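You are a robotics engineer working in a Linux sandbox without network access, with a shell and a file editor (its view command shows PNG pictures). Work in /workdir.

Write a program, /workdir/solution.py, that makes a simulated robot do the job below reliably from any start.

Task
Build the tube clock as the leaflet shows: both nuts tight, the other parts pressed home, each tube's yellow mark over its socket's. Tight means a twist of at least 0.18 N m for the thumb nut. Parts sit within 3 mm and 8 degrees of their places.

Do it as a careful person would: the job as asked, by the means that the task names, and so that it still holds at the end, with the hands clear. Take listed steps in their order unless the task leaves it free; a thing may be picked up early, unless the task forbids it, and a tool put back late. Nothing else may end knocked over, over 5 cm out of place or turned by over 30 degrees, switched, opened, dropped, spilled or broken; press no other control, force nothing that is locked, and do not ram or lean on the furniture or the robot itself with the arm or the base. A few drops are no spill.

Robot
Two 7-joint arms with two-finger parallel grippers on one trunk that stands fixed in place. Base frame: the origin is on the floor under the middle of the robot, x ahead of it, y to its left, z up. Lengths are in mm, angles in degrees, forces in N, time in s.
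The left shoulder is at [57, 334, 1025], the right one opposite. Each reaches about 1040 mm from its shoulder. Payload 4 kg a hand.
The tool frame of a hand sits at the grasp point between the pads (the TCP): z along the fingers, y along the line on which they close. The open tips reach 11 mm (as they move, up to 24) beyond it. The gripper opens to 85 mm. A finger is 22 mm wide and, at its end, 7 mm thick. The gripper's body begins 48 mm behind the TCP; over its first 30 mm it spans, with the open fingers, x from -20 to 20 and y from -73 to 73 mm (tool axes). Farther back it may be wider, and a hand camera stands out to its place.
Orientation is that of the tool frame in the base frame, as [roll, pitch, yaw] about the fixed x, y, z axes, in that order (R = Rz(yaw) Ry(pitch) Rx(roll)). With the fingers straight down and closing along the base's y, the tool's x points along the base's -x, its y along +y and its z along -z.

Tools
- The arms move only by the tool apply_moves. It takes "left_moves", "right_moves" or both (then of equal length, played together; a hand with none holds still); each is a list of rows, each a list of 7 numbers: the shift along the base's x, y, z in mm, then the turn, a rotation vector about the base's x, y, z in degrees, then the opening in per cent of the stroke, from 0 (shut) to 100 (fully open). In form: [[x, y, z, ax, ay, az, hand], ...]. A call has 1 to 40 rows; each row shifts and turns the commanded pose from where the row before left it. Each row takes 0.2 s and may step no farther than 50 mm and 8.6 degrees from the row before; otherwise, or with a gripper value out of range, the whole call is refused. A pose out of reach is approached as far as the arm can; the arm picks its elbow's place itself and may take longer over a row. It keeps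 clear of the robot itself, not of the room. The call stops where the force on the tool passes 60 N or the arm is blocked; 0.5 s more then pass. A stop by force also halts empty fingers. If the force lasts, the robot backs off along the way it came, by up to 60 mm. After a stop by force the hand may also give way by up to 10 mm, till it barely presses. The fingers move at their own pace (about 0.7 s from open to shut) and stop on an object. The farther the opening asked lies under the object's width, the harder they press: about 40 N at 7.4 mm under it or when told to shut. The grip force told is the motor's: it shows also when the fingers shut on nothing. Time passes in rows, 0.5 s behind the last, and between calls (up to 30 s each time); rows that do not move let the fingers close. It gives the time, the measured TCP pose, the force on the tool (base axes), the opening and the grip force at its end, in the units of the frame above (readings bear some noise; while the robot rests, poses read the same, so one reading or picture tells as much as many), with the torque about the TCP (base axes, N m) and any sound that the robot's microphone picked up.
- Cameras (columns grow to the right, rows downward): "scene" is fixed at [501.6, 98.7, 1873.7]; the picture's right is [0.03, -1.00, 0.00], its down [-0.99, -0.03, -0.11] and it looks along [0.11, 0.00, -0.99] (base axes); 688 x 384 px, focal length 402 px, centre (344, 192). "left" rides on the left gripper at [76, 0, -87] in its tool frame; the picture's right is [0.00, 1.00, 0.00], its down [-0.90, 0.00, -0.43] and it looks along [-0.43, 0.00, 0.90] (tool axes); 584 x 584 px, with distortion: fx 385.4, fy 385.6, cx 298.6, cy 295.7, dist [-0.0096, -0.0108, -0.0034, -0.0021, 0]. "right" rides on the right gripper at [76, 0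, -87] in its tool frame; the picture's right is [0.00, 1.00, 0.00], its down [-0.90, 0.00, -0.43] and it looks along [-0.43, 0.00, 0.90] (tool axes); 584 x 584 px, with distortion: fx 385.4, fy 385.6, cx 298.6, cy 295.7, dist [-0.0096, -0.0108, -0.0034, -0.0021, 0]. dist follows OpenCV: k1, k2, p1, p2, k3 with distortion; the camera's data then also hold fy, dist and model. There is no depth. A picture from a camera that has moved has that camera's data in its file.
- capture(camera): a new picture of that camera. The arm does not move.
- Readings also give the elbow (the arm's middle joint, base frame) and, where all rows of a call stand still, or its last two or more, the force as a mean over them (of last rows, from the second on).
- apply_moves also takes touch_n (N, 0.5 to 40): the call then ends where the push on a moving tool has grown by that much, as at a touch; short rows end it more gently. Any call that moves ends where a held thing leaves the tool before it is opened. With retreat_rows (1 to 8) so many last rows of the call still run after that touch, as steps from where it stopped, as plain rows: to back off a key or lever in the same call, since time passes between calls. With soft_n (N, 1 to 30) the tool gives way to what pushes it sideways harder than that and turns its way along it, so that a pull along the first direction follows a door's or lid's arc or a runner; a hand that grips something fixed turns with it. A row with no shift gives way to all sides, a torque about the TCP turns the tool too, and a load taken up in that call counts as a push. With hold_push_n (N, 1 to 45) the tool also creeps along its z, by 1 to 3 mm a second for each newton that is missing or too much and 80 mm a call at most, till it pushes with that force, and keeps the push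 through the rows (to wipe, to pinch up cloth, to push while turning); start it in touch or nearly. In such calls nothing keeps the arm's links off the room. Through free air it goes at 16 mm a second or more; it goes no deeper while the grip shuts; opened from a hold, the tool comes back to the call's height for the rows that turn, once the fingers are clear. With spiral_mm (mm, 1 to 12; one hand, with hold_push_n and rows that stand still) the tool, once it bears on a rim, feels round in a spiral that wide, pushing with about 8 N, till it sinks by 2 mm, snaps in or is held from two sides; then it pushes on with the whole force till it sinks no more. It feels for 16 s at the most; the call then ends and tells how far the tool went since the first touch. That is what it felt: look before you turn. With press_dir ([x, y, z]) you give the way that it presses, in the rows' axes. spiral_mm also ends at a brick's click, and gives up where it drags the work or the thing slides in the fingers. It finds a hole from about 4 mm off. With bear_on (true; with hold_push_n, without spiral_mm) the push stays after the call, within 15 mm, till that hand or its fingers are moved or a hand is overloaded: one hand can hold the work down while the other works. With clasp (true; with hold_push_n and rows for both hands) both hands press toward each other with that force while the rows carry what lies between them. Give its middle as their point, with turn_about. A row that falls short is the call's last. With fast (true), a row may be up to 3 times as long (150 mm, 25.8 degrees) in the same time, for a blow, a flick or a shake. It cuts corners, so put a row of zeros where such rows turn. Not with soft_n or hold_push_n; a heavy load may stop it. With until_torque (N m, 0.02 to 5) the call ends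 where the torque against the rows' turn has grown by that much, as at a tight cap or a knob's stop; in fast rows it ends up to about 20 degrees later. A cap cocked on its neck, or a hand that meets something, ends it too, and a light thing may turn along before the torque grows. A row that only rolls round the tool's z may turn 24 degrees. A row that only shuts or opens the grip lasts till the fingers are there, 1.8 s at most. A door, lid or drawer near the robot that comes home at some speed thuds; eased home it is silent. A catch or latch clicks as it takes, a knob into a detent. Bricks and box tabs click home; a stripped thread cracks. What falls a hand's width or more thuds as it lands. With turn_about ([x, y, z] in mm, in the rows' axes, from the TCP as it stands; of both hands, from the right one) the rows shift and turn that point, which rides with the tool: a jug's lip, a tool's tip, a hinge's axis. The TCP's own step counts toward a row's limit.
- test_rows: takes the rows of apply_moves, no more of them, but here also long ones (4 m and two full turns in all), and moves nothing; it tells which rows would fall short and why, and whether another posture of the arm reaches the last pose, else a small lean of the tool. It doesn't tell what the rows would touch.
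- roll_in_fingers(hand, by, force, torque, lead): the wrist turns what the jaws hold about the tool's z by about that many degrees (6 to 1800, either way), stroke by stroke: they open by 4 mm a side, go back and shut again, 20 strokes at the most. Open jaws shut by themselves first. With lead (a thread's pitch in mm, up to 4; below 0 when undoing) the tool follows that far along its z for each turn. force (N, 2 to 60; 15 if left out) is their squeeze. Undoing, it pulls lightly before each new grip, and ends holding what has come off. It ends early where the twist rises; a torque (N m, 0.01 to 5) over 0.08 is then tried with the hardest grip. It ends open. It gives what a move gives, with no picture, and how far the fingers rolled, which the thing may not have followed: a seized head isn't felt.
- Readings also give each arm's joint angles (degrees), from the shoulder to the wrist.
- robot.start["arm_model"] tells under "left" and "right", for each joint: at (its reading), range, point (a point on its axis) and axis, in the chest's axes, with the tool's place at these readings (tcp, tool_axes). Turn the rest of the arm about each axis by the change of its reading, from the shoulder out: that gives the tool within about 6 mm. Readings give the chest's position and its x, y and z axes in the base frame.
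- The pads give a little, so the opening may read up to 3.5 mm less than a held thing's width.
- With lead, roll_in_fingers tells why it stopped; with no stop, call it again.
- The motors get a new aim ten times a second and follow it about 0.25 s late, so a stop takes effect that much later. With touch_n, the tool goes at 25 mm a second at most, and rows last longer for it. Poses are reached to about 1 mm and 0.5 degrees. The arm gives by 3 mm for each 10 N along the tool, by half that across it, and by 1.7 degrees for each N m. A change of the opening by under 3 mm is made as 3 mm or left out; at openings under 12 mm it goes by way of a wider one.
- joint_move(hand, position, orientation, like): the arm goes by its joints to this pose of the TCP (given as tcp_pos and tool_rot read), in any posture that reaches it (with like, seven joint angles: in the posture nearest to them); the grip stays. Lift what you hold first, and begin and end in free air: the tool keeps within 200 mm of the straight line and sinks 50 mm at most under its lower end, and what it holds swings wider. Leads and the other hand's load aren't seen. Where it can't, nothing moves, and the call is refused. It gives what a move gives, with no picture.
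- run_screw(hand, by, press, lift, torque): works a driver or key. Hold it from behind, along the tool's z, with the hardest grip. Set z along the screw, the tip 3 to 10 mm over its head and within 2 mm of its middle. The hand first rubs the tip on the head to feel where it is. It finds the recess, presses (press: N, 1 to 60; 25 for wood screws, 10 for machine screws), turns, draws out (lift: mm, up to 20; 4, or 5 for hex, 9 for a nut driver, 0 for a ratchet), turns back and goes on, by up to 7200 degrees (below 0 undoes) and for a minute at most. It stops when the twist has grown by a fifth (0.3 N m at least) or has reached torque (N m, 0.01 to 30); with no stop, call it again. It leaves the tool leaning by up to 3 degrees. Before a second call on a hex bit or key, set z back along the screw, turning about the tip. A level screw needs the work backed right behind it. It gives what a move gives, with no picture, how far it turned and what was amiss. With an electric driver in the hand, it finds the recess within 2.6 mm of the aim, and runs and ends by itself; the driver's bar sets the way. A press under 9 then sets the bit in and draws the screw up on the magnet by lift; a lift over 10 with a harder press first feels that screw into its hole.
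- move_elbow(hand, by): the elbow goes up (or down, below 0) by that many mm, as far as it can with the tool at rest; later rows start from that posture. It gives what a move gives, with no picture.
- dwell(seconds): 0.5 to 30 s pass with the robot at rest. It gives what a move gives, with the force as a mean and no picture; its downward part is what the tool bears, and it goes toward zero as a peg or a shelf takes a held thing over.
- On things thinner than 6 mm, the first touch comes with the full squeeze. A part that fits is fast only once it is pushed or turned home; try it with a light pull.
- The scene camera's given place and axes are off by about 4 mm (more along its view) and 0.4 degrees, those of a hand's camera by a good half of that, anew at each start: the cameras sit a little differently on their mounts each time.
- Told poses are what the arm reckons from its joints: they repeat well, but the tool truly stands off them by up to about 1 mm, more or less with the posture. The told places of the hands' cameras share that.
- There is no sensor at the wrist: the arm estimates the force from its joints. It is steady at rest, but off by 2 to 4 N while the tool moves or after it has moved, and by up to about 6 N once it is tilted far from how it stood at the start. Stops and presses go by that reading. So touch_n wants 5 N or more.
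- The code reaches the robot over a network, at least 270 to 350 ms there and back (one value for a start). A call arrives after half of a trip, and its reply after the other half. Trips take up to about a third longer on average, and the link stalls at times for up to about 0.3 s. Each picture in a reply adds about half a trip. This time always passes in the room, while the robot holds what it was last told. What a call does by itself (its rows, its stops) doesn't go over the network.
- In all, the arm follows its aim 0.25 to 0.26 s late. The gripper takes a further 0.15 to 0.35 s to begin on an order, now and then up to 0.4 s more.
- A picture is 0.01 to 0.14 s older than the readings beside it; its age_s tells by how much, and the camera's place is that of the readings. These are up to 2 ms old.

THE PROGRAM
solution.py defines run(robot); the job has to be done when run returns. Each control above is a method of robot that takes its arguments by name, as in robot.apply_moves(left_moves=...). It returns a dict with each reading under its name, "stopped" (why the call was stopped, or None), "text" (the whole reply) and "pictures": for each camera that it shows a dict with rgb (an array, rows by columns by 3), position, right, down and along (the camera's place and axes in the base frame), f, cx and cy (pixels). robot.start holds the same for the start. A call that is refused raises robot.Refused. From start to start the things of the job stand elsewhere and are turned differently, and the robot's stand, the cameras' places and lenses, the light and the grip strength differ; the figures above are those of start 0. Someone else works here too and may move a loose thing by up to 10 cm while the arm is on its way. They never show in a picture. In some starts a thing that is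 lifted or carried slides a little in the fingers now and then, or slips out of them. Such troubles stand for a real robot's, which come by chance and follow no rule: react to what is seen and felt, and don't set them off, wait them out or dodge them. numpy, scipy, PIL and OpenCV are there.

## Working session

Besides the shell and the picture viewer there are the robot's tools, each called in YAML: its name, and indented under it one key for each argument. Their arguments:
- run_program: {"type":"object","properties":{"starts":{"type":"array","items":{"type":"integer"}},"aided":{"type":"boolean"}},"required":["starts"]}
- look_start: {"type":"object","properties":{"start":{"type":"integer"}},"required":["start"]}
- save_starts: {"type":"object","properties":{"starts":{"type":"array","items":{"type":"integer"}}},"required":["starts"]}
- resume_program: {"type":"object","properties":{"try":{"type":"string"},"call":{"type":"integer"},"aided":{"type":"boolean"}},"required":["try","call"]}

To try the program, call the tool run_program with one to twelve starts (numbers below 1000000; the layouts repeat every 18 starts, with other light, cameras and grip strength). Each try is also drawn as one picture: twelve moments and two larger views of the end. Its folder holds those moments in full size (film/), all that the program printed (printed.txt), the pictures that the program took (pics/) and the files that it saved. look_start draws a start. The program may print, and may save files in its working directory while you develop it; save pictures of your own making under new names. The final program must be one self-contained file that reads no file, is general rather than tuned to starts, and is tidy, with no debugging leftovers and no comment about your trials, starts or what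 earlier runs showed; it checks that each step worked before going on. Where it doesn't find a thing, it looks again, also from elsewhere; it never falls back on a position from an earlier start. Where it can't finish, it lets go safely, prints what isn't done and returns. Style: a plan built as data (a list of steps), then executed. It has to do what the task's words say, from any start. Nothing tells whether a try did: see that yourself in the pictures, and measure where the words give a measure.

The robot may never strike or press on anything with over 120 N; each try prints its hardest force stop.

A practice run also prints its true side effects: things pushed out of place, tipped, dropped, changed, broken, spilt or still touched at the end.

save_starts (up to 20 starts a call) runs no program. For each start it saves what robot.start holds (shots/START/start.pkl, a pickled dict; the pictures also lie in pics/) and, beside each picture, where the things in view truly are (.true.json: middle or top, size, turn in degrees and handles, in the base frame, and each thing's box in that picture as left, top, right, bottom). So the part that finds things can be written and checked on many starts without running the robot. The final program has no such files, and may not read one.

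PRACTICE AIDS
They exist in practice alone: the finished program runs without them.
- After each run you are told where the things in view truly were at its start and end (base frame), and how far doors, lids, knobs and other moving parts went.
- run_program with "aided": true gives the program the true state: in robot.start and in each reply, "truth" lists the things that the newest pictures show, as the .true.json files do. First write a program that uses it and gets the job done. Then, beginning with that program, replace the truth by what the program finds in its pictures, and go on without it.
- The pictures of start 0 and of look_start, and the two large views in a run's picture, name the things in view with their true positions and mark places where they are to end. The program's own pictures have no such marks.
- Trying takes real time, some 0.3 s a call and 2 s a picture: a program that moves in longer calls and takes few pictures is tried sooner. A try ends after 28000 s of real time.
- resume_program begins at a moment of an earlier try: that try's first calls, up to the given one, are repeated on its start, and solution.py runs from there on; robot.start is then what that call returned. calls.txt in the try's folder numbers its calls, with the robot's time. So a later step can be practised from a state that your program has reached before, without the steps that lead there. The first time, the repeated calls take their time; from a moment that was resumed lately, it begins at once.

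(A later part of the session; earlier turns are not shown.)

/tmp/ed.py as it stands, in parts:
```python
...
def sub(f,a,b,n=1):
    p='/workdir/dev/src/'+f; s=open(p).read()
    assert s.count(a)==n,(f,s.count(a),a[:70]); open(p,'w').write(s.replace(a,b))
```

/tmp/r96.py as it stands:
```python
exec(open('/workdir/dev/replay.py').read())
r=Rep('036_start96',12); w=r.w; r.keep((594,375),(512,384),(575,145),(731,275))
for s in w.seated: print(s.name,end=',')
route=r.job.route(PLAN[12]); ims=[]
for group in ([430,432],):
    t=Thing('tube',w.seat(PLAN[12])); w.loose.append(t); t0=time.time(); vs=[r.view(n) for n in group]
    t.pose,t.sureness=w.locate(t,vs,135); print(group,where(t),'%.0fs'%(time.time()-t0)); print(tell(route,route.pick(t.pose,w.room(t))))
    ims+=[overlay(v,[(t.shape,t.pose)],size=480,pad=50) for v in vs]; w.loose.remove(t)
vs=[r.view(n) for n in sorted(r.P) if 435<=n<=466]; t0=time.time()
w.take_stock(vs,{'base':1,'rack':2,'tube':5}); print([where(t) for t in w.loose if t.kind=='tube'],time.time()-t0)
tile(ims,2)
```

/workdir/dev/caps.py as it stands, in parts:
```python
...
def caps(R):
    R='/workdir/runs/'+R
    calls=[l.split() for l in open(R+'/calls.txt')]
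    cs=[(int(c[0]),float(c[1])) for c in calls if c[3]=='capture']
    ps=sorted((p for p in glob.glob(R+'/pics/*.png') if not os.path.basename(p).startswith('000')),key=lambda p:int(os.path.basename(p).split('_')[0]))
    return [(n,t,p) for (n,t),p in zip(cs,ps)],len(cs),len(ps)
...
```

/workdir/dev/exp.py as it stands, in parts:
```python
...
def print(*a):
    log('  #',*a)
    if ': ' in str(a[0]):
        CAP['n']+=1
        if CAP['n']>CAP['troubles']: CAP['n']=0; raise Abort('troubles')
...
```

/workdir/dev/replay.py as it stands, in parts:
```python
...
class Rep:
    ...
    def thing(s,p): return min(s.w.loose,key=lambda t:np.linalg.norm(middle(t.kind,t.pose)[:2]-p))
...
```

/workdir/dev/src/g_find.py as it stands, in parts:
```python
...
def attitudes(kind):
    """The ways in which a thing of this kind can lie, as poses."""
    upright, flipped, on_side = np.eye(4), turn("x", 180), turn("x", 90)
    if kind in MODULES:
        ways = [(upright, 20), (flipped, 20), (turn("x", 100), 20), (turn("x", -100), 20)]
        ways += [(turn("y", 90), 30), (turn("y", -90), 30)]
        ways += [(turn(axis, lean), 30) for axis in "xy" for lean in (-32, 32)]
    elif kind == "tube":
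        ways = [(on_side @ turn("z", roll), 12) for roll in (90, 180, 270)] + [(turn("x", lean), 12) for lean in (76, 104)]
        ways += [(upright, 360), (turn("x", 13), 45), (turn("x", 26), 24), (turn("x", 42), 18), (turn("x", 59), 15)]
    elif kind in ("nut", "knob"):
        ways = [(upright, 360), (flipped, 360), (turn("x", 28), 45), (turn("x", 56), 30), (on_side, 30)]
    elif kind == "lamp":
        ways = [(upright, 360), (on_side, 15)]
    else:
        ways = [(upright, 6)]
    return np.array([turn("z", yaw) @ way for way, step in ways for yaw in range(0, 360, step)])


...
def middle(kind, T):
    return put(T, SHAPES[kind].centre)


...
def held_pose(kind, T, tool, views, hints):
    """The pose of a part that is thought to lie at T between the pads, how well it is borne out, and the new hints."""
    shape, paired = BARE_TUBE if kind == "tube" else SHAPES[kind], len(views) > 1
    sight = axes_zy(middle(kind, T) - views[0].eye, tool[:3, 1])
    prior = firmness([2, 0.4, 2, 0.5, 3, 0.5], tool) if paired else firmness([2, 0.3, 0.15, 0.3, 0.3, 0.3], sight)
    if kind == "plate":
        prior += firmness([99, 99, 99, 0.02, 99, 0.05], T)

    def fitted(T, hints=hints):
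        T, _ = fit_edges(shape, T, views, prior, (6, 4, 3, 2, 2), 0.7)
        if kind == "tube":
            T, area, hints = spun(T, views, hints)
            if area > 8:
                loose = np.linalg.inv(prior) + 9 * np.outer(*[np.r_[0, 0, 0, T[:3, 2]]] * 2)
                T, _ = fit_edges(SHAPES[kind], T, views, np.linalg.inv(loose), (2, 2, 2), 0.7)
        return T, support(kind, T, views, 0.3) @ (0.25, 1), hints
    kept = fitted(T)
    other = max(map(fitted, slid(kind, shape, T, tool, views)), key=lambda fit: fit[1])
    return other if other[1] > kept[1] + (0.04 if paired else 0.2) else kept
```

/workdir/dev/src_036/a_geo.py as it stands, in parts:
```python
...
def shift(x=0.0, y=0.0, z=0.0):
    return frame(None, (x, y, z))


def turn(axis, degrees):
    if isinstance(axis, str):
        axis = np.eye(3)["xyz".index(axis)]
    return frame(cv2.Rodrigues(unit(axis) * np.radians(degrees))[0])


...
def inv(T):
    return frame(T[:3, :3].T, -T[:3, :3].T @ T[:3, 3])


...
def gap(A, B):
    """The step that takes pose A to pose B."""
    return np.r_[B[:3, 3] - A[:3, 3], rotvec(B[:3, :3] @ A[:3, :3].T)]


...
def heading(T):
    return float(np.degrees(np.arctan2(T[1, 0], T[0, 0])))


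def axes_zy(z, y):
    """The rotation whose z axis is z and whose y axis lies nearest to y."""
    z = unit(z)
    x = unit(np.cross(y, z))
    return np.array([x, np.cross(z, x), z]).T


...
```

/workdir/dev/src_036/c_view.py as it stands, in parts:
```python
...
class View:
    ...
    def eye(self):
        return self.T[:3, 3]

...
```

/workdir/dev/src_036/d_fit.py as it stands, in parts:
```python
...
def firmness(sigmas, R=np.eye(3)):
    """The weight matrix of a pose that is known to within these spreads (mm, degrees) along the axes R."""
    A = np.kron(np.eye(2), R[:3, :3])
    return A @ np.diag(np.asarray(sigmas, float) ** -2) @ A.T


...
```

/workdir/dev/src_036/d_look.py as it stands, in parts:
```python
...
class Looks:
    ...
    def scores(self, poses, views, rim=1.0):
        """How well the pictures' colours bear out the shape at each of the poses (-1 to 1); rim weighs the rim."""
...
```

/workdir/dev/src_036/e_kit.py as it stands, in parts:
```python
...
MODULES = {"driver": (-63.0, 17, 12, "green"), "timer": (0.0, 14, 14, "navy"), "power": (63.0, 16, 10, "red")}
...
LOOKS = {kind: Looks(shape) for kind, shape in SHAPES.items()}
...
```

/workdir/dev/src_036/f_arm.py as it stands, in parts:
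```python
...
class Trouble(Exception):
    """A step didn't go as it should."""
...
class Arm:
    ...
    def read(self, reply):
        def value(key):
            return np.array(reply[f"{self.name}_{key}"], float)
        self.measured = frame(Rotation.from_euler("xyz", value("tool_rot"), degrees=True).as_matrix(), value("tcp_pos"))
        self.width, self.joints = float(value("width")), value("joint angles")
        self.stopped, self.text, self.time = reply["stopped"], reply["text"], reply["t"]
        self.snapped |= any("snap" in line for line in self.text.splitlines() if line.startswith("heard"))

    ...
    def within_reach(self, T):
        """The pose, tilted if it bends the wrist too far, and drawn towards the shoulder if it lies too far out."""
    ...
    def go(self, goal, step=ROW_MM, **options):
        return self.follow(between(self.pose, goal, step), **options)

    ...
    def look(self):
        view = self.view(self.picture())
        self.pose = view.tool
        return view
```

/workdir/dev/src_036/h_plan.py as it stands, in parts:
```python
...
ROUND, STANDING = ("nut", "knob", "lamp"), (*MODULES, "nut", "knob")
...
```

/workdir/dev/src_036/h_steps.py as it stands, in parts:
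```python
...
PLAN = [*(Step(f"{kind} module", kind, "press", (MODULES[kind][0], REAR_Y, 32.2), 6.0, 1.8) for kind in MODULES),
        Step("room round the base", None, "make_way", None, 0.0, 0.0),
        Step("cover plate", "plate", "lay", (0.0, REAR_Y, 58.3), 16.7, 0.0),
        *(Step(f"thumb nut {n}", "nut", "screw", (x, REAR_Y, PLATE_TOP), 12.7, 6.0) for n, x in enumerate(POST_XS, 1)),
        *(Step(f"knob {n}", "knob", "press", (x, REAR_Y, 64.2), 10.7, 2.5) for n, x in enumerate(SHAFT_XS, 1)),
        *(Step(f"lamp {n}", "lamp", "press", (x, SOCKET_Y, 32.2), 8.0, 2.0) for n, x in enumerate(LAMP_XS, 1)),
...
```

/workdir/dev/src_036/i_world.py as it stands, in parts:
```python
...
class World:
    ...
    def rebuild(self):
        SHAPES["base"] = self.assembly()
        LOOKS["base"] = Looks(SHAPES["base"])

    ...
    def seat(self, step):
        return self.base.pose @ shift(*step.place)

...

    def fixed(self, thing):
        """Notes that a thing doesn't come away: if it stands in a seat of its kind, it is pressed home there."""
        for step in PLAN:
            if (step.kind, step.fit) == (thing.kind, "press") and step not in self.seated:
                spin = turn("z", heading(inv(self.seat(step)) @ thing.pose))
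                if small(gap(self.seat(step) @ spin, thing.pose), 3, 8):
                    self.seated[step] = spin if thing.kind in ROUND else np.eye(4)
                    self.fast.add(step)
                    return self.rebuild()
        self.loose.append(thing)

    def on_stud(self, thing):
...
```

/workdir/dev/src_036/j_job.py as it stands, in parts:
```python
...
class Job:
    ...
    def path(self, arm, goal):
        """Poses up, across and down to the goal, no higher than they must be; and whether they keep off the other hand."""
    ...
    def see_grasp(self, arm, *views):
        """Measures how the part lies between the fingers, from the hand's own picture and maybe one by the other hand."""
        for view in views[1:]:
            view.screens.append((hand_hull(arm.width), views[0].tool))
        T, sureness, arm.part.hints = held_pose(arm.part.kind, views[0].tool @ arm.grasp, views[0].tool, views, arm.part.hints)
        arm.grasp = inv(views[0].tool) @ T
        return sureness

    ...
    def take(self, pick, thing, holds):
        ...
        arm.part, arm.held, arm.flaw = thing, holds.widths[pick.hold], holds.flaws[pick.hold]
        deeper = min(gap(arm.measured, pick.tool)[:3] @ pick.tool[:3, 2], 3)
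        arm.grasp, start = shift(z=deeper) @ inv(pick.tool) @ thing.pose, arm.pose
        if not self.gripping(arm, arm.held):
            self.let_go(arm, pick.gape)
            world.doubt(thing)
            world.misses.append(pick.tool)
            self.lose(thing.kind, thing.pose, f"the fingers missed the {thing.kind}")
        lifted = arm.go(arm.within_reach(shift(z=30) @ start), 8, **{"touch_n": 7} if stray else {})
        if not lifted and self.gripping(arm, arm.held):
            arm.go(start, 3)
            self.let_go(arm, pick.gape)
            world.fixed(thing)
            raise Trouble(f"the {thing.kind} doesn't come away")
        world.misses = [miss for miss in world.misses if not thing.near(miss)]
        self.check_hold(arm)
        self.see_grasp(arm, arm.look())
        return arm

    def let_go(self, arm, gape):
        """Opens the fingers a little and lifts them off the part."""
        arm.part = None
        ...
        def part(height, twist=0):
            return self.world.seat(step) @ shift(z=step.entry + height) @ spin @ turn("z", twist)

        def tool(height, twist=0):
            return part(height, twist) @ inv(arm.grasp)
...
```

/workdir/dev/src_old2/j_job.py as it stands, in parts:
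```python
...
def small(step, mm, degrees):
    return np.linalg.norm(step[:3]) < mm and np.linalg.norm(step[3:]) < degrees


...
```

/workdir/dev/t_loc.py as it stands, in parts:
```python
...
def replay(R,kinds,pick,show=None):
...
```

```bash
cd /workdir; sed -n 280,314p dev/src/j_job.py; cat /tmp/ed.py; cat /tmp/spin.py; cat /tmp/r96.out; ps aux | grep r96; nproc
```

```text
        self.travel(taker, place @ tool @ shift(z=-110))
        taker.go(place @ tool @ shift(z=-50), 20)
        views = giver.look(), taker.look()
        self.check_hold(giver)
        self.see_grasp(giver, *views)
        goal = giver.pose @ giver.grasp @ tool
        fits = np.isfinite(route.passing(inv(giver.grasp), giver.held, [hold], 0.0)[0] + taker.strain(goal))
        if not (fits and small(gap(place @ tool, goal), 25, 30) and in_free_air(self.world.room(), goal, width, 15)):
            taker.go(taker.pose @ shift(z=-60), 20)
            return giver
        taker.opening = width + GAPE
        if taker.go(goal @ shift(z=-30), 10):
            taker.pose = taker.measured
            taker.go(goal, 5, touch_n=8)
        if small(gap(taker.measured, goal), 3.5, 4):
            taker.grip(0)
        if taker.opening or not self.gripping(taker, width):
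            taker.grip(width + GAPE)
            taker.go(taker.pose @ shift(z=-110), 15)
            self.check_hold(giver)
            raise Trouble(f"the hands can't pass the {part.kind}")
        taker.part, taker.held, taker.flaw, taker.grasp = part, width, route.holds.flaws[hold], inv(tool)
        giver.part = None
        giver.grip(giver.held + GAPE)
        giver.go(giver.pose @ shift(z=-55), 12)
        self.check_hold(taker)
        self.see_grasp(taker, taker.look(), giver.look())
        giver.go(giver.pose @ shift(z=-30), 15)
        self.park(giver)
        return taker

    def free_spot(self, arm, way, route):
        """Where on the mat the held part can be laid in this attitude, and be taken again by the arm that needs it."""
        world, part = self.world, arm.part
        room, grid = world.room(), world.bench.grid[::12, ::12].reshape(-1, 2)
import re
def sub(f,a,b,n=1):
    p='/workdir/dev/src/'+f; s=open(p).read()
    assert s.count(a)==n,(f,s.count(a),a[:70]); open(p,'w').write(s.replace(a,b))
exec(open('/workdir/dev/lib.py').read())
for R in sorted(glob.glob('/workdir/runs/031_start*'))+sorted(glob.glob('/workdir/runs/030_start*'))[:3]:
    if not os.path.exists(R+'/notes.pk'): continue
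    N=[]; f=open(R+'/notes.pk','rb')
    while True:
        try: N.append(pickle.load(f))
        except EOFError: break
    S=sorted(glob.glob(R+'/s[0-9]*.pk')); job=restore(pickle.load(open(S[0],'rb'))); arms={a.name:a for a in job.arms}; out=[]
    for n in N:
        if n[1]=='grasp' and n[2] in MODULES:
            vs=[]
            for k,VT in n[5]:
                d=pickle.load(open(R+'/c%03d.pkl'%k,'rb')); a=arms[d['hand']]; a.width=d['w'] or 85; v=a.view(d['pic']); v.T=VT; vs.append(v)
            T=vs[0].tool@n[4]; s=LOOKS[n[2]].scores(np.array([T,T@turn('z',180)]),vs,0.3)
            out.append('%s%d%s %.2f'%(n[2][0],len(vs),'^' if max(put(inv(T),v.eye)[2] for v in vs)>30 else 'v',s[0]-s[1]))
    print(R[-11:],' '.join(out))
agent    27354  0.0  0.0   7696  3232 ?        S    06:09   0:00 timeout 200 python3 /tmp/r96.py
agent    27435  0.0  0.0   4320  2660 ?        S    06:11   0:00 grep r96
2
```

```bash
cd /workdir; cat dev/src/e_kit.py dev/src/h_steps.py dev/tail.py dev/doc.txt; cat dev/src/a_geo.py
```

```text
# ---------------------------------------------------------------- the kit
# Every part has z up and its front towards -y as it sits in the finished clock, with z = 0 at its foot.

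MAT_Z, MAT_THICKNESS, BENCH = 762.0, 12.0, np.array([[430.0, 940.0], [-620.0, 700.0]])
BOARD_Z, SOCKET_Z, SOCKET_Y, REAR_Y, PLATE_SUPPORT, RACK_HOLES = 30.0, 40.2, -31.0, 26.0, 12.0, 9.0
TUBE_XS, LAMP_XS = (-102.5, -73.5, -14.5, 14.5, 73.5, 102.5), (-44.0, 44.0)
PLATE_TOP, NUT_WIDTH, DISC_ZS, ALL_ROUND = 62.3, 25.6, (21, 57), range(0, 360, 15)
BASE_HALF, POST_XS, SHAFT_XS = (128.0, 58.0), (-108.0, 108.0), (-31.0, 31.0)
MODULES = {"driver": (-63.0, 17, 12, "green"), "timer": (0.0, 14, 14, "navy"), "power": (63.0, 16, 10, "red")}


def about(middle, half):
    return middle - half, middle + half


def socket_shape(x, half, radius):
    middles = lattice(about(x, half - radius), about(SOCKET_Y, half - radius), (BOARD_Z + radius, SOCKET_Z - 0.05 - radius))
    return Solid((middles[:, None] + radius * unit(lattice(*[(-1, 0, 1)] * 3))).reshape(-1, 3), "white")


def base_shape():
    solids = [box(*BASE_HALF, (0, 28.4), "brown", False), box(122.1, 52.8, (28.4, BOARD_Z), "black", False)]
    rim = (SOCKET_Z - 0.05, SOCKET_Z)
    for x in TUBE_XS:
        solids += [socket_shape(x, 11.45, 2.4), box(about(x, 5.75), about(SOCKET_Y, 3.3), rim, "hole")]
    for x in LAMP_XS:
        solids += [socket_shape(x, 7, 1.7), lathe([(3.2, z) for z in rim], "hole", (x, SOCKET_Y))]
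    for x in POST_XS:
        solids += [lathe([(6, BOARD_Z), (6, 58.3)], "brass", (x, REAR_Y), 6, phase=30),
                   lathe([(3, 58.3), (3, 74), (2, 75)], "silver", (x, REAR_Y), 16)]
    for x in SHAFT_XS:
        solids += [box(about(x, 6.2), about(REAR_Y, 6.2), (BOARD_Z, 42), "green"),
                   lathe([(4.5, 42), (4.5, 64)], "silver", (x, REAR_Y), 16),
                   lathe([(2.9, 64), (2.9, 74.2), (2.2, 74.9)], "silver", (x, REAR_Y), 16)]
    for x, length, width, colour in MODULES.values():
        solids.append(box(about(x, length + 2), about(REAR_Y, width + 2), (BOARD_Z, BOARD_Z + 0.05), colour))
        for y in about(REAR_Y, width - 3.5):
            solids += [box(about(x, length - 2), about(y, 2.4), (BOARD_Z + 0.1, 32.2), "black"),
                       box(about(x, length - 4), about(y, 0.7), (32.2, 38.2), "brass", False)]
    return Shape(solids)


def module_shape(name, *fittings):
    _, length, width, colour = MODULES[name]
    solids = [box(length, width, (8.5, 10), colour), *fittings]
    for y in about(0, width - 3.5):
        solids += [box(length - 1.05, about(y, 3.5), (0, 8.5), "black"),
                   box(length - 3.9, about(y, 1.05), (-0.05, 0), "black")]
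    return Shape(solids)


def tube_shape():
    peg = [(sx * (5.5 - cut), sy * (3 - cut), z) for sx in (-1, 1) for sy in (-1, 1)
           for cut, z in ((1.1, 0), (0, 1.8), (0, 8))]
    return Shape([Solid(peg, "black"), lathe([(10.1, 8), (10.1, 19)], "black"),
                  box(3, (-10.6, -9), (10.5, 16.5), "yellow"),
                  *(lathe([(7.9, z - 0.3), (7.9, z + 0.3)], "mica") for z in DISC_ZS),
                  lathe([(8.2, 19), (8.2, 58)], "smoke", edges=False),
                  lathe([(9, 19), (9, 59), (6.5, 65), (1, 70)], "clear", sides=16, edges=False)])


def plate_shape():
    holes = [lathe([(radius, 4), (radius, 4.03)], "black", (x, 0)) for xs, radius in ((POST_XS, 3.5), (SHAFT_XS, 5.15))
             for x in xs]
    return Shape([box(122, 24, (0, 4), "brass"), *holes])


SHAPES = {
    "driver": module_shape("driver", box((-14.4, 3.7), 3.5, (10, 12.2), "black"), box((9.5, 14.5), 6, (10, 15.3), "white")),
    "timer": module_shape("timer", lathe([(7.5, 10), (7.5, 13.8)], "silver", (-4, 0)),
                          box((7, 11), 4, (10, 12), "black")),
    "power": module_shape("power", box((-12.5, -1.7), 5.4, (10, 16), "yellow"),
                          lathe([(4.9, 10), (4.9, 21.1), (4.3, 21.7)], "black", (8, 0))),
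    "plate": plate_shape(),
    "nut": Shape([lathe([(7, 0), (7, 5)], "mirror"), lathe([(12.8, 5), (12.8, 15)], "mirror"),
                  lathe([(3.15, -0.05), (3.15, 0)], "hole"), lathe([(3.15, 15), (3.15, 15.05)], "hole")]),
    "knob": Shape([lathe([(11, 0), (9.95, 15.5), (8.5, 17)], "black"), lathe([(7.6, 17), (7.6, 17.2)], "yellow"),
                   lathe([(3, -0.05), (3, 0)], "black")]),
    "lamp": Shape([lathe([(2.2, 0), (3, 1.2), (3, 8)], "black", sides=16), lathe([(5.7, 8), (5.7, 22)], "black"),
                   lathe([(5.5, 22), (5.5, 49.7), (4.5, 51.6), (3, 53.8)], "orange")]),
    "tube": tube_shape(),
    "rack": Shape([box(95.8, 15.3, (0, 13), "black")]),
}
LOOKS = {kind: Looks(shape) for kind, shape in SHAPES.items()}
BASE = base_shape()
MARK = Shape([solid for solid in SHAPES["tube"].solids if solid.colour == "yellow"])
PLATE_HOLES = Shape(SHAPES["plate"].solids[1:])
BARE_TUBE = Shape([solid for solid in SHAPES["tube"].solids[1:] if solid.colour != "yellow"])

# ---------------------------------------------------------------- the plan

# fit: how the part is fixed; place: where its foot ends, in the base's frame;
# entry: how far above that it meets the base if it is off centre; catch: how far above that if it is not.
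Step = collections.namedtuple("Step", "name kind fit place entry catch")
PLAN = [*(Step(f"{kind} module", kind, "press", (MODULES[kind][0], REAR_Y, 32.2), 6.0, 1.8) for kind in MODULES),
        Step("room round the base", None, "make_way", None, 0.0, 0.0),
        Step("cover plate", "plate", "lay", (0.0, REAR_Y, 58.3), 16.7, 0.0),
        *(Step(f"thumb nut {n}", "nut", "screw", (x, REAR_Y, PLATE_TOP), 12.7, 6.0) for n, x in enumerate(POST_XS, 1)),
        *(Step(f"knob {n}", "knob", "press", (x, REAR_Y, 64.2), 10.7, 2.5) for n, x in enumerate(SHAFT_XS, 1)),
        *(Step(f"lamp {n}", "lamp", "press", (x, SOCKET_Y, 32.2), 8.0, 2.0) for n, x in enumerate(LAMP_XS, 1)),
        *(Step(f"tube {n}", "tube", "press", (x, SOCKET_Y, 32.2), 8.0, 2.0) for n, x in enumerate(TUBE_XS, 1))]

def run(robot):
    job = Job(robot)
    for n, step in enumerate(PLAN):
        try:
            job.carry_out(step)
        except Trouble as trouble:
            print(f"Giving up, as {trouble}. Not done: {', '.join(left.name for left in PLAN[n:] if left.kind)}.")
            break
    else:
        print("The clock is built.")
    job.finish()
"""Builds the tube clock: three modules, the cover plate, two thumb nuts, two knobs, two lamps and six tubes.

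The hands' cameras look over the bench, and models of the kit's parts are matched to the pictures. For each step of
PLAN a part is picked up, brought into a hold that suits its seat (from hand to hand, or laid down and taken anew),
guided in by sight and touch, made fast and checked. After any trouble the robot looks again and repeats the step.

Lengths are in mm and angles in degrees; a pose is a 4 x 4 matrix in the robot's base frame.
"""
# ---------------------------------------------------------------- poses

UP = np.array([0.0, 0.0, 1.0])


def unit(v):
    v = np.asarray(v, float)
    return v / (np.linalg.norm(v, axis=-1, keepdims=True) + 1e-12)


def frame(R=None, p=(0, 0, 0)):
    T = np.eye(4)
    if R is not None:
        T[:3, :3] = R
    T[:3, 3] = p
    return T


def shift(x=0.0, y=0.0, z=0.0):
    return frame(None, (x, y, z))


def turn(axis, degrees):
    if isinstance(axis, str):
        axis = np.eye(3)["xyz".index(axis)]
    return frame(cv2.Rodrigues(unit(axis) * np.radians(degrees))[0])


def raised(T, level):
    return shift(z=max(level - T[2, 3], 0)) @ T


def inv(T):
    return frame(T[:3, :3].T, -T[:3, :3].T @ T[:3, 3])


def put(T, points):
    return np.asarray(points, float) @ T[:3, :3].T + T[:3, 3]


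def rotvec(R):
    return Rotation.from_matrix(R[:3, :3]).as_rotvec(degrees=True)


def nudged(T, step):
    """T shifted by step[:3] (mm) and turned about its own origin by step[3:] (degrees)."""
    R = cv2.Rodrigues(np.radians(np.asarray(step[3:], float)))[0]
    return frame(R @ T[:3, :3], T[:3, 3] + step[:3])


def gap(A, B):
    """The step that takes pose A to pose B."""
    return np.r_[B[:3, 3] - A[:3, 3], rotvec(B[:3, :3] @ A[:3, :3].T)]


def small(step, mm, degrees):
    return np.linalg.norm(step[:3]) < mm and np.linalg.norm(step[3:]) < degrees


def angle(a, b):
    return float(np.degrees(np.arccos(np.clip(unit(a) @ unit(b), -1, 1))))


def heading(T):
    return float(np.degrees(np.arctan2(T[1, 0], T[0, 0])))


def axes_zy(z, y):
    """The rotation whose z axis is z and whose y axis lies nearest to y."""
    z = unit(z)
    x = unit(np.cross(y, z))
    return np.array([x, np.cross(z, x), z]).T


def lattice(*axes):
    return np.array(list(itertools.product(*axes)), float)
```

```bash
cd /workdir; grep -n "^ROUND\|ROUND =" dev/src/*; python3 - <<'E'
exec(open('/tmp/ed.py').read())
sub('g_find.py','''    sight = axes_zy(middle(kind, T) - views[0].eye, tool[:3, 1])
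    prior = firmness([2, 0.4''','''    if kind in MODULES:
        ways = np.array([T, T @ turn("z", 180)])
        T = ways[(LOOKS[kind].scores(ways, views, 0.3) + (0.08, 0)).argmax()]
    sight = axes_zy(middle(kind, T) - views[0].eye, tool[:3, 1])
    prior = firmness([2, 0.4''')
sub('i_world.py','''    def fixed(self, thing):
        """Notes that a thing doesn't come away: if it stands in a seat of its kind, it is pressed home there."""
        for step in PLAN:
            if (step.kind, step.fit) == (thing.kind, "press") and step not in self.seated:
                spin = turn("z", heading(inv(self.seat(step)) @ thing.pose))
                if small(gap(self.seat(step) @ spin, thing.pose), 3, 8):
                    self.seated[step] = spin if thing.kind in ROUND else np.eye(4)
                    self.fast.add(step)
                    return self.rebuild()
        self.loose.append(thing)
''','''    def home_of(self, thing):
        """The step in whose seat a thing stands, and the right way round; or None."""
        for step in PLAN:
            if (step.kind, step.fit) == (thing.kind, "press") and step not in self.seated:
                spin = heading(inv(self.seat(step)) @ thing.pose)
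                if small(gap(self.seat(step) @ turn("z", spin), thing.pose), 3, 8) and (thing.kind in ROUND or abs(spin) < 60):
                    return step

    def fixed(self, thing):
        """Notes that a thing doesn't come away: if it stands in a seat of its kind, it is pressed home there."""
        step = self.home_of(thing)
        if not step:
            return self.loose.append(thing)
        self.seated[step] = turn("z", heading(inv(self.seat(step)) @ thing.pose) * (thing.kind in ROUND))
        self.fast.add(step)
        self.rebuild()
''')
sub('j_job.py','''        lifted = arm.go(arm.within_reach(shift(z=30) @ start), 8, **{"touch_n": 7} if stray else {})
''','''        pull = {"touch_n": 7 if world.home_of(thing) else 13} if stray else {}
        lifted = arm.go(arm.within_reach(shift(z=30) @ start), 8, **pull)
''')
sub('j_job.py','''        self.see_grasp(arm, arm.look())
        arm.go(shift(z=6) @ spot @ inv(arm.grasp), 6, touch_n=8)
''','''        self.see_grasp(arm, arm.look())
        if not small(gap(arm.pose @ arm.grasp, spot), 80, 90):
            raise Trouble(f"the {part.kind} lies the other way round in the fingers")
        arm.go(shift(z=6) @ spot @ inv(arm.grasp), 6, touch_n=8)
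''')
E
cat dev/replay.py; cat /tmp/r96.out; head -20 runs/036_start93/printed.txt; head -80 runs/036_start93/calls.txt | cut -c1-120
```

```text
dev/src/e_kit.py:7:PLATE_TOP, NUT_WIDTH, DISC_ZS, ALL_ROUND = 62.3, 25.6, (21, 57), range(0, 360, 15)
dev/src/h_plan.py:90:ROUND, STANDING = ("nut", "knob", "lamp"), (*MODULES, "nut", "knob")
exec(open('/workdir/dev/lib.py').read())
sys.path.insert(0,'/workdir/dev'); from caps import caps
def picture(p):
    d=json.load(open(p[:-3]+'json')); d['rgb']=cv2.imread(p)[:,:,::-1].copy(); return d
class Rep:
    def __init__(s,R,seated=0):
        s.R=R; L,_,_=caps(R); s.P={n:p for n,t,p in L}; f='/tmp/rep_%s.pk'%R
        start=pickle.load(open('/workdir/runs/031_start62/start.pkl','rb')); job=s.job=Job(Stub(start)); s.arms={a.name:a for a in job.arms}; w=s.w=job.world
        if not os.path.exists(f):
            views=[]
            for a in job.arms[::-1]:
                ps=[picture(p) for n,t,p in L[:16] if a.name in p]; a.width=85.1; a.calibrate(ps); views+=[a.view(p) for p in ps]
            w.take_stock(views,COUNTS)
            pickle.dump(([(a.mount,a.cast) for a in job.arms],w.bench.__dict__|{'mat':w.bench.mat.points},w.base.pose,(w.clutter,w.posts),[(t.kind,t.pose,t.sureness) for t in w.loose]),open(f,'wb'))
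        cal,d,base,cl,loose=pickle.load(open(f,'rb'))
        for a,(m,c) in zip(job.arms,cal): a.mount,a.cast=m,c
        w.bench=Bench.__new__(Bench); w.bench.__dict__.update(d); w.bench.mat=Solid(d['mat'],'mat')
        w.base,(w.clutter,w.posts),w.loose=Thing('base',base),cl,[Thing(*t) for t in loose]
        for step in PLAN[:seated]:
            if step.kind: w.seated[step]=np.eye(4); job.world.fast.add(step)
        w.rebuild()
    def keep(s,*near):
        s.w.loose=[t for t in s.w.loose if t.kind=='rack' or any(np.linalg.norm(middle(t.kind,t.pose)[:2]-p)<25 for p in near)]
    def thing(s,p): return min(s.w.loose,key=lambda t:np.linalg.norm(middle(t.kind,t.pose)[:2]-p))
    def view(s,n,width=85.1):
        p=s.P[n]; a=s.arms['left' if 'left' in p else 'right']; a.width=width; return a.view(picture(p))
def tell(route,pick):
    if not pick.arm: return 'inf'
    h=route.holds; return '%.1f %s tilt %.0f w %.1f gape %.0f flaw %.1f tool %s in part %s'%(pick.cost,pick.arm.name,tilt(pick.tool),h.widths[pick.hold],pick.gape,h.flaws[pick.hold],pick.tool[:3,3].round(1),put(h.tools[pick.hold],(0,0,tip_depth(h.widths[pick.hold]))).round(1))
def where(t): return '%s %s tilt %.0f axis %.0f mark %s s %.2f'%(t.kind,middle(t.kind,t.pose).round(1),angle(t.pose[:3,2],UP),np.degrees(np.arctan2(t.pose[1,2],t.pose[0,2])),(-t.pose[:3,1]).round(2),t.sureness)
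172 s, driver module: the driver isn't fast
205 s, driver module: the driver doesn't come away
1292 s, tube 2: the tube isn't where it was
The clock is built.
1 5.3 s apply_moves
2 10.7 s apply_moves
3 12.3 s apply_moves
4 12.9 s capture
5 14.7 s apply_moves
6 15.0 s capture
7 16.8 s apply_moves
8 17.1 s capture
9 19.0 s apply_moves
10 19.4 s capture
11 21.5 s apply_moves
12 21.8 s capture
13 23.6 s apply_moves
14 24.0 s capture
15 25.8 s apply_moves
16 26.1 s capture
17 27.9 s apply_moves
18 28.2 s capture
19 32.7 s apply_moves
20 34.3 s apply_moves
21 34.7 s capture
22 36.5 s apply_moves
23 36.8 s capture
24 38.6 s apply_moves
25 39.0 s capture
26 41.5 s apply_moves
27 41.8 s capture
28 44.6 s apply_moves
29 44.9 s capture
30 46.9 s apply_moves
31 47.3 s capture
32 49.0 s apply_moves
33 49.4 s capture
34 51.3 s apply_moves
35 51.6 s capture
36 84.8 s apply_moves
37 88.6 s apply_moves
38 89.0 s capture
39 90.8 s apply_moves
40 91.1 s capture
41 93.4 s apply_moves
42 95.3 s apply_moves
43 97.2 s apply_moves
44 98.8 s apply_moves
45 99.2 s capture
46 104.5 s apply_moves
47 111.3 s apply_moves
48 112.8 s apply_moves
49 113.1 s capture
50 113.6 s capture
51 116.2 s apply_moves
52 118.3 s apply_moves
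53 119.7 s apply_moves
54 121.2 s apply_moves
55 123.0 s apply_moves
56 123.3 s capture
57 123.9 s capture
58 125.9 s apply_moves
59 129.4 s apply_moves
60 134.3 s apply_moves
61 138.6 s apply_moves
62 138.8 s capture
63 139.6 s capture
64 141.6 s apply_moves
65 141.9 s capture
66 142.6 s capture
67 144.7 s apply_moves
68 145.0 s capture
69 145.6 s capture
70 149.7 s apply_moves
71 151.3 s apply_moves
72 153.6 s apply_moves
73 155.2 s apply_moves
74 155.6 s capture
75 156.2 s capture
76 160.0 s apply_moves
77 163.0 s apply_moves
78 167.1 s apply_moves
79 168.9 s apply_moves
80 170.8 s apply_moves
```

```bash
cd /workdir; cat /tmp/r96.out; ps aux | grep r96 | head -3; ls -la /tmp/rep_036*; cp solution.py /tmp/sol036.py; head -20 dev/lib.py
```

```text
agent    27354  0.0  0.0   7696  3232 ?        S    06:09   0:00 timeout 200 python3 /tmp/r96.py
agent    27492  0.0  0.0   4320  2676 ?        S    06:12   0:00 grep r96
-rw-r--r-- 1 agent agent 6904915 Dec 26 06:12 /tmp/rep_036_start96.pk
import glob,pickle,sys,os,json,time
for _f in sorted(glob.glob('/workdir/dev/src/*.py')): exec(compile(open(_f).read(),_f,'exec'))
np.set_printoptions(suppress=True,precision=2,linewidth=170)
SHAPES['base']=BASE; LOOKS['base']=Looks(BASE)
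def loadviews(R):
    cams=pickle.load(open(R+'/cams.pk','rb')); V={}
    for n,T in cams.items():
        v=View(pickle.load(open(f'{R}/{n}.pkl','rb'))['pic'],T)
        v.free[340:,:180]=0; v.free[340:,410:]=0; v.free[530:]=0
        V[n]=v
    return V
def ortho(v,T,xr,yr,z,s=5,grid=10):
    X,Y=np.meshgrid(np.arange(xr[0],xr[1],1/s),np.arange(yr[1],yr[0],-1/s))
    im=cv2.remap(v.rgb,v.pixel(put(T,np.dstack([X,Y,X*0+z]))).astype(np.float32),None,cv2.INTER_CUBIC)[:,:,::-1].copy()
    im=(255*(im/255.)**0.7).astype(np.uint8)
    for x in range(int(np.ceil(xr[0]/grid))*grid,xr[1],grid):
        for y in range(int(np.ceil(yr[0]/grid))*grid,yr[1],grid):
            cv2.drawMarker(im,(int((x-xr[0])*s),int((yr[1]-y)*s)),(255,0,255),0,5)
        cv2.putText(im,str(x),(int((x-xr[0])*s)-8,12),0,0.4,(0,255,255))
    for y in range(int(np.ceil(yr[0]/grid))*grid,yr[1],grid): cv2.putText(im,str(y),(0,int((yr[1]-y)*s)+4),0,0.4,(0,255,255))
```

```bash
cd /workdir; pkill -f r96.py; sleep 0.5
cat > /tmp/r93.py <<'E'
exec(open('/workdir/dev/replay.py').read())
L,_,_=caps('036_start93')
print([(n,t,os.path.basename(p)) for n,t,p in L[16:45]])
E
python3 /tmp/r93.py; (timeout 240 python3 -u /tmp/r96.py > /tmp/r96.out 2>&1 &) ; python3 dev/caps.py 036_start93 88 205 6 300; sleep 20; cat /tmp/r96.out
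```

```text
[(38, 89.0, '047_right.png'), (40, 91.1, '050_right.png'), (45, 99.2, '056_right.png'), (49, 113.1, '062_right.png'), (50, 113.6, '063_left.png'), (56, 123.3, '070_left.png'), (57, 123.9, '071_right.png'), (62, 138.8, '078_left.png'), (63, 139.6, '079_right.png'), (65, 141.9, '082_left.png'), (66, 142.6, '083_right.png'), (68, 145.0, '085_left.png'), (69, 145.6, '086_right.png'), (74, 155.6, '092_left.png'), (75, 156.2, '093_right.png'), (86, 183.0, '107_left.png'), (88, 185.7, '109_left.png'), (90, 191.4, '112_left.png'), (92, 193.7, '114_left.png'), (105, 217.9, '129_left.png'), (108, 227.2, '133_right.png'), (110, 229.7, '135_right.png'), (115, 238.7, '140_right.png'), (117, 243.9, '143_right.png'), (123, 253.9, '149_right.png'), (125, 255.7, '151_right.png'), (127, 262.4, '154_right.png'), (129, 264.9, '156_right.png'), (134, 273.1, '161_right.png')]
253 253
38 89.0 047_right.png [837.3, -10.3, 980.9]
40 91.1 050_right.png [868.6, -5.1, 933.8]
45 99.2 056_right.png [866.7, -3.7, 919.3]
49 113.1 062_right.png [639.0, -285.8, 954.8]
50 113.6 063_left.png [550.0, -6.6, 927.0]
56 123.3 070_left.png [558.4, -54.3, 928.8]
57 123.9 071_right.png [633.2, -332.2, 984.3]
62 138.8 078_left.png [740.3, 154.8, 919.7]
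63 139.6 079_right.png [739.6, -153.0, 1030.7]
65 141.9 082_left.png [739.8, 150.3, 914.6]
66 142.6 083_right.png [739.6, -153.0, 1030.7]
68 145.0 085_left.png [741.4, 149.9, 909.9]
69 145.6 086_right.png [739.7, -153.0, 1030.7]
74 155.6 092_left.png [736.3, 151.2, 901.3]
75 156.2 093_right.png [739.5, -153.0, 1030.9]
86 183.0 107_left.png [718.9, 19.4, 1010.1]
88 185.7 109_left.png [718.3, 106.6, 1009.9]
90 191.4 112_left.png [716.4, 121.9, 985.4]
92 193.7 114_left.png [737.4, 152.3, 940.8]
driver module,timer module,power module,cover plate,thumb nut 1,thumb nut 2,knob 1,knob 2,lamp 1,lamp 2,tube 1,[430, 432] tube [487.9 109.2 781. ] tilt 116 axis 13 mark [-0.44 -0.06 -0.9 ] s 0.07 10s
4.4 right tilt 4 w 20.2 gape 16 flaw 0.0 tool [467.9 104.4 808.5] in part [-0.  -5.2 16.5]
```

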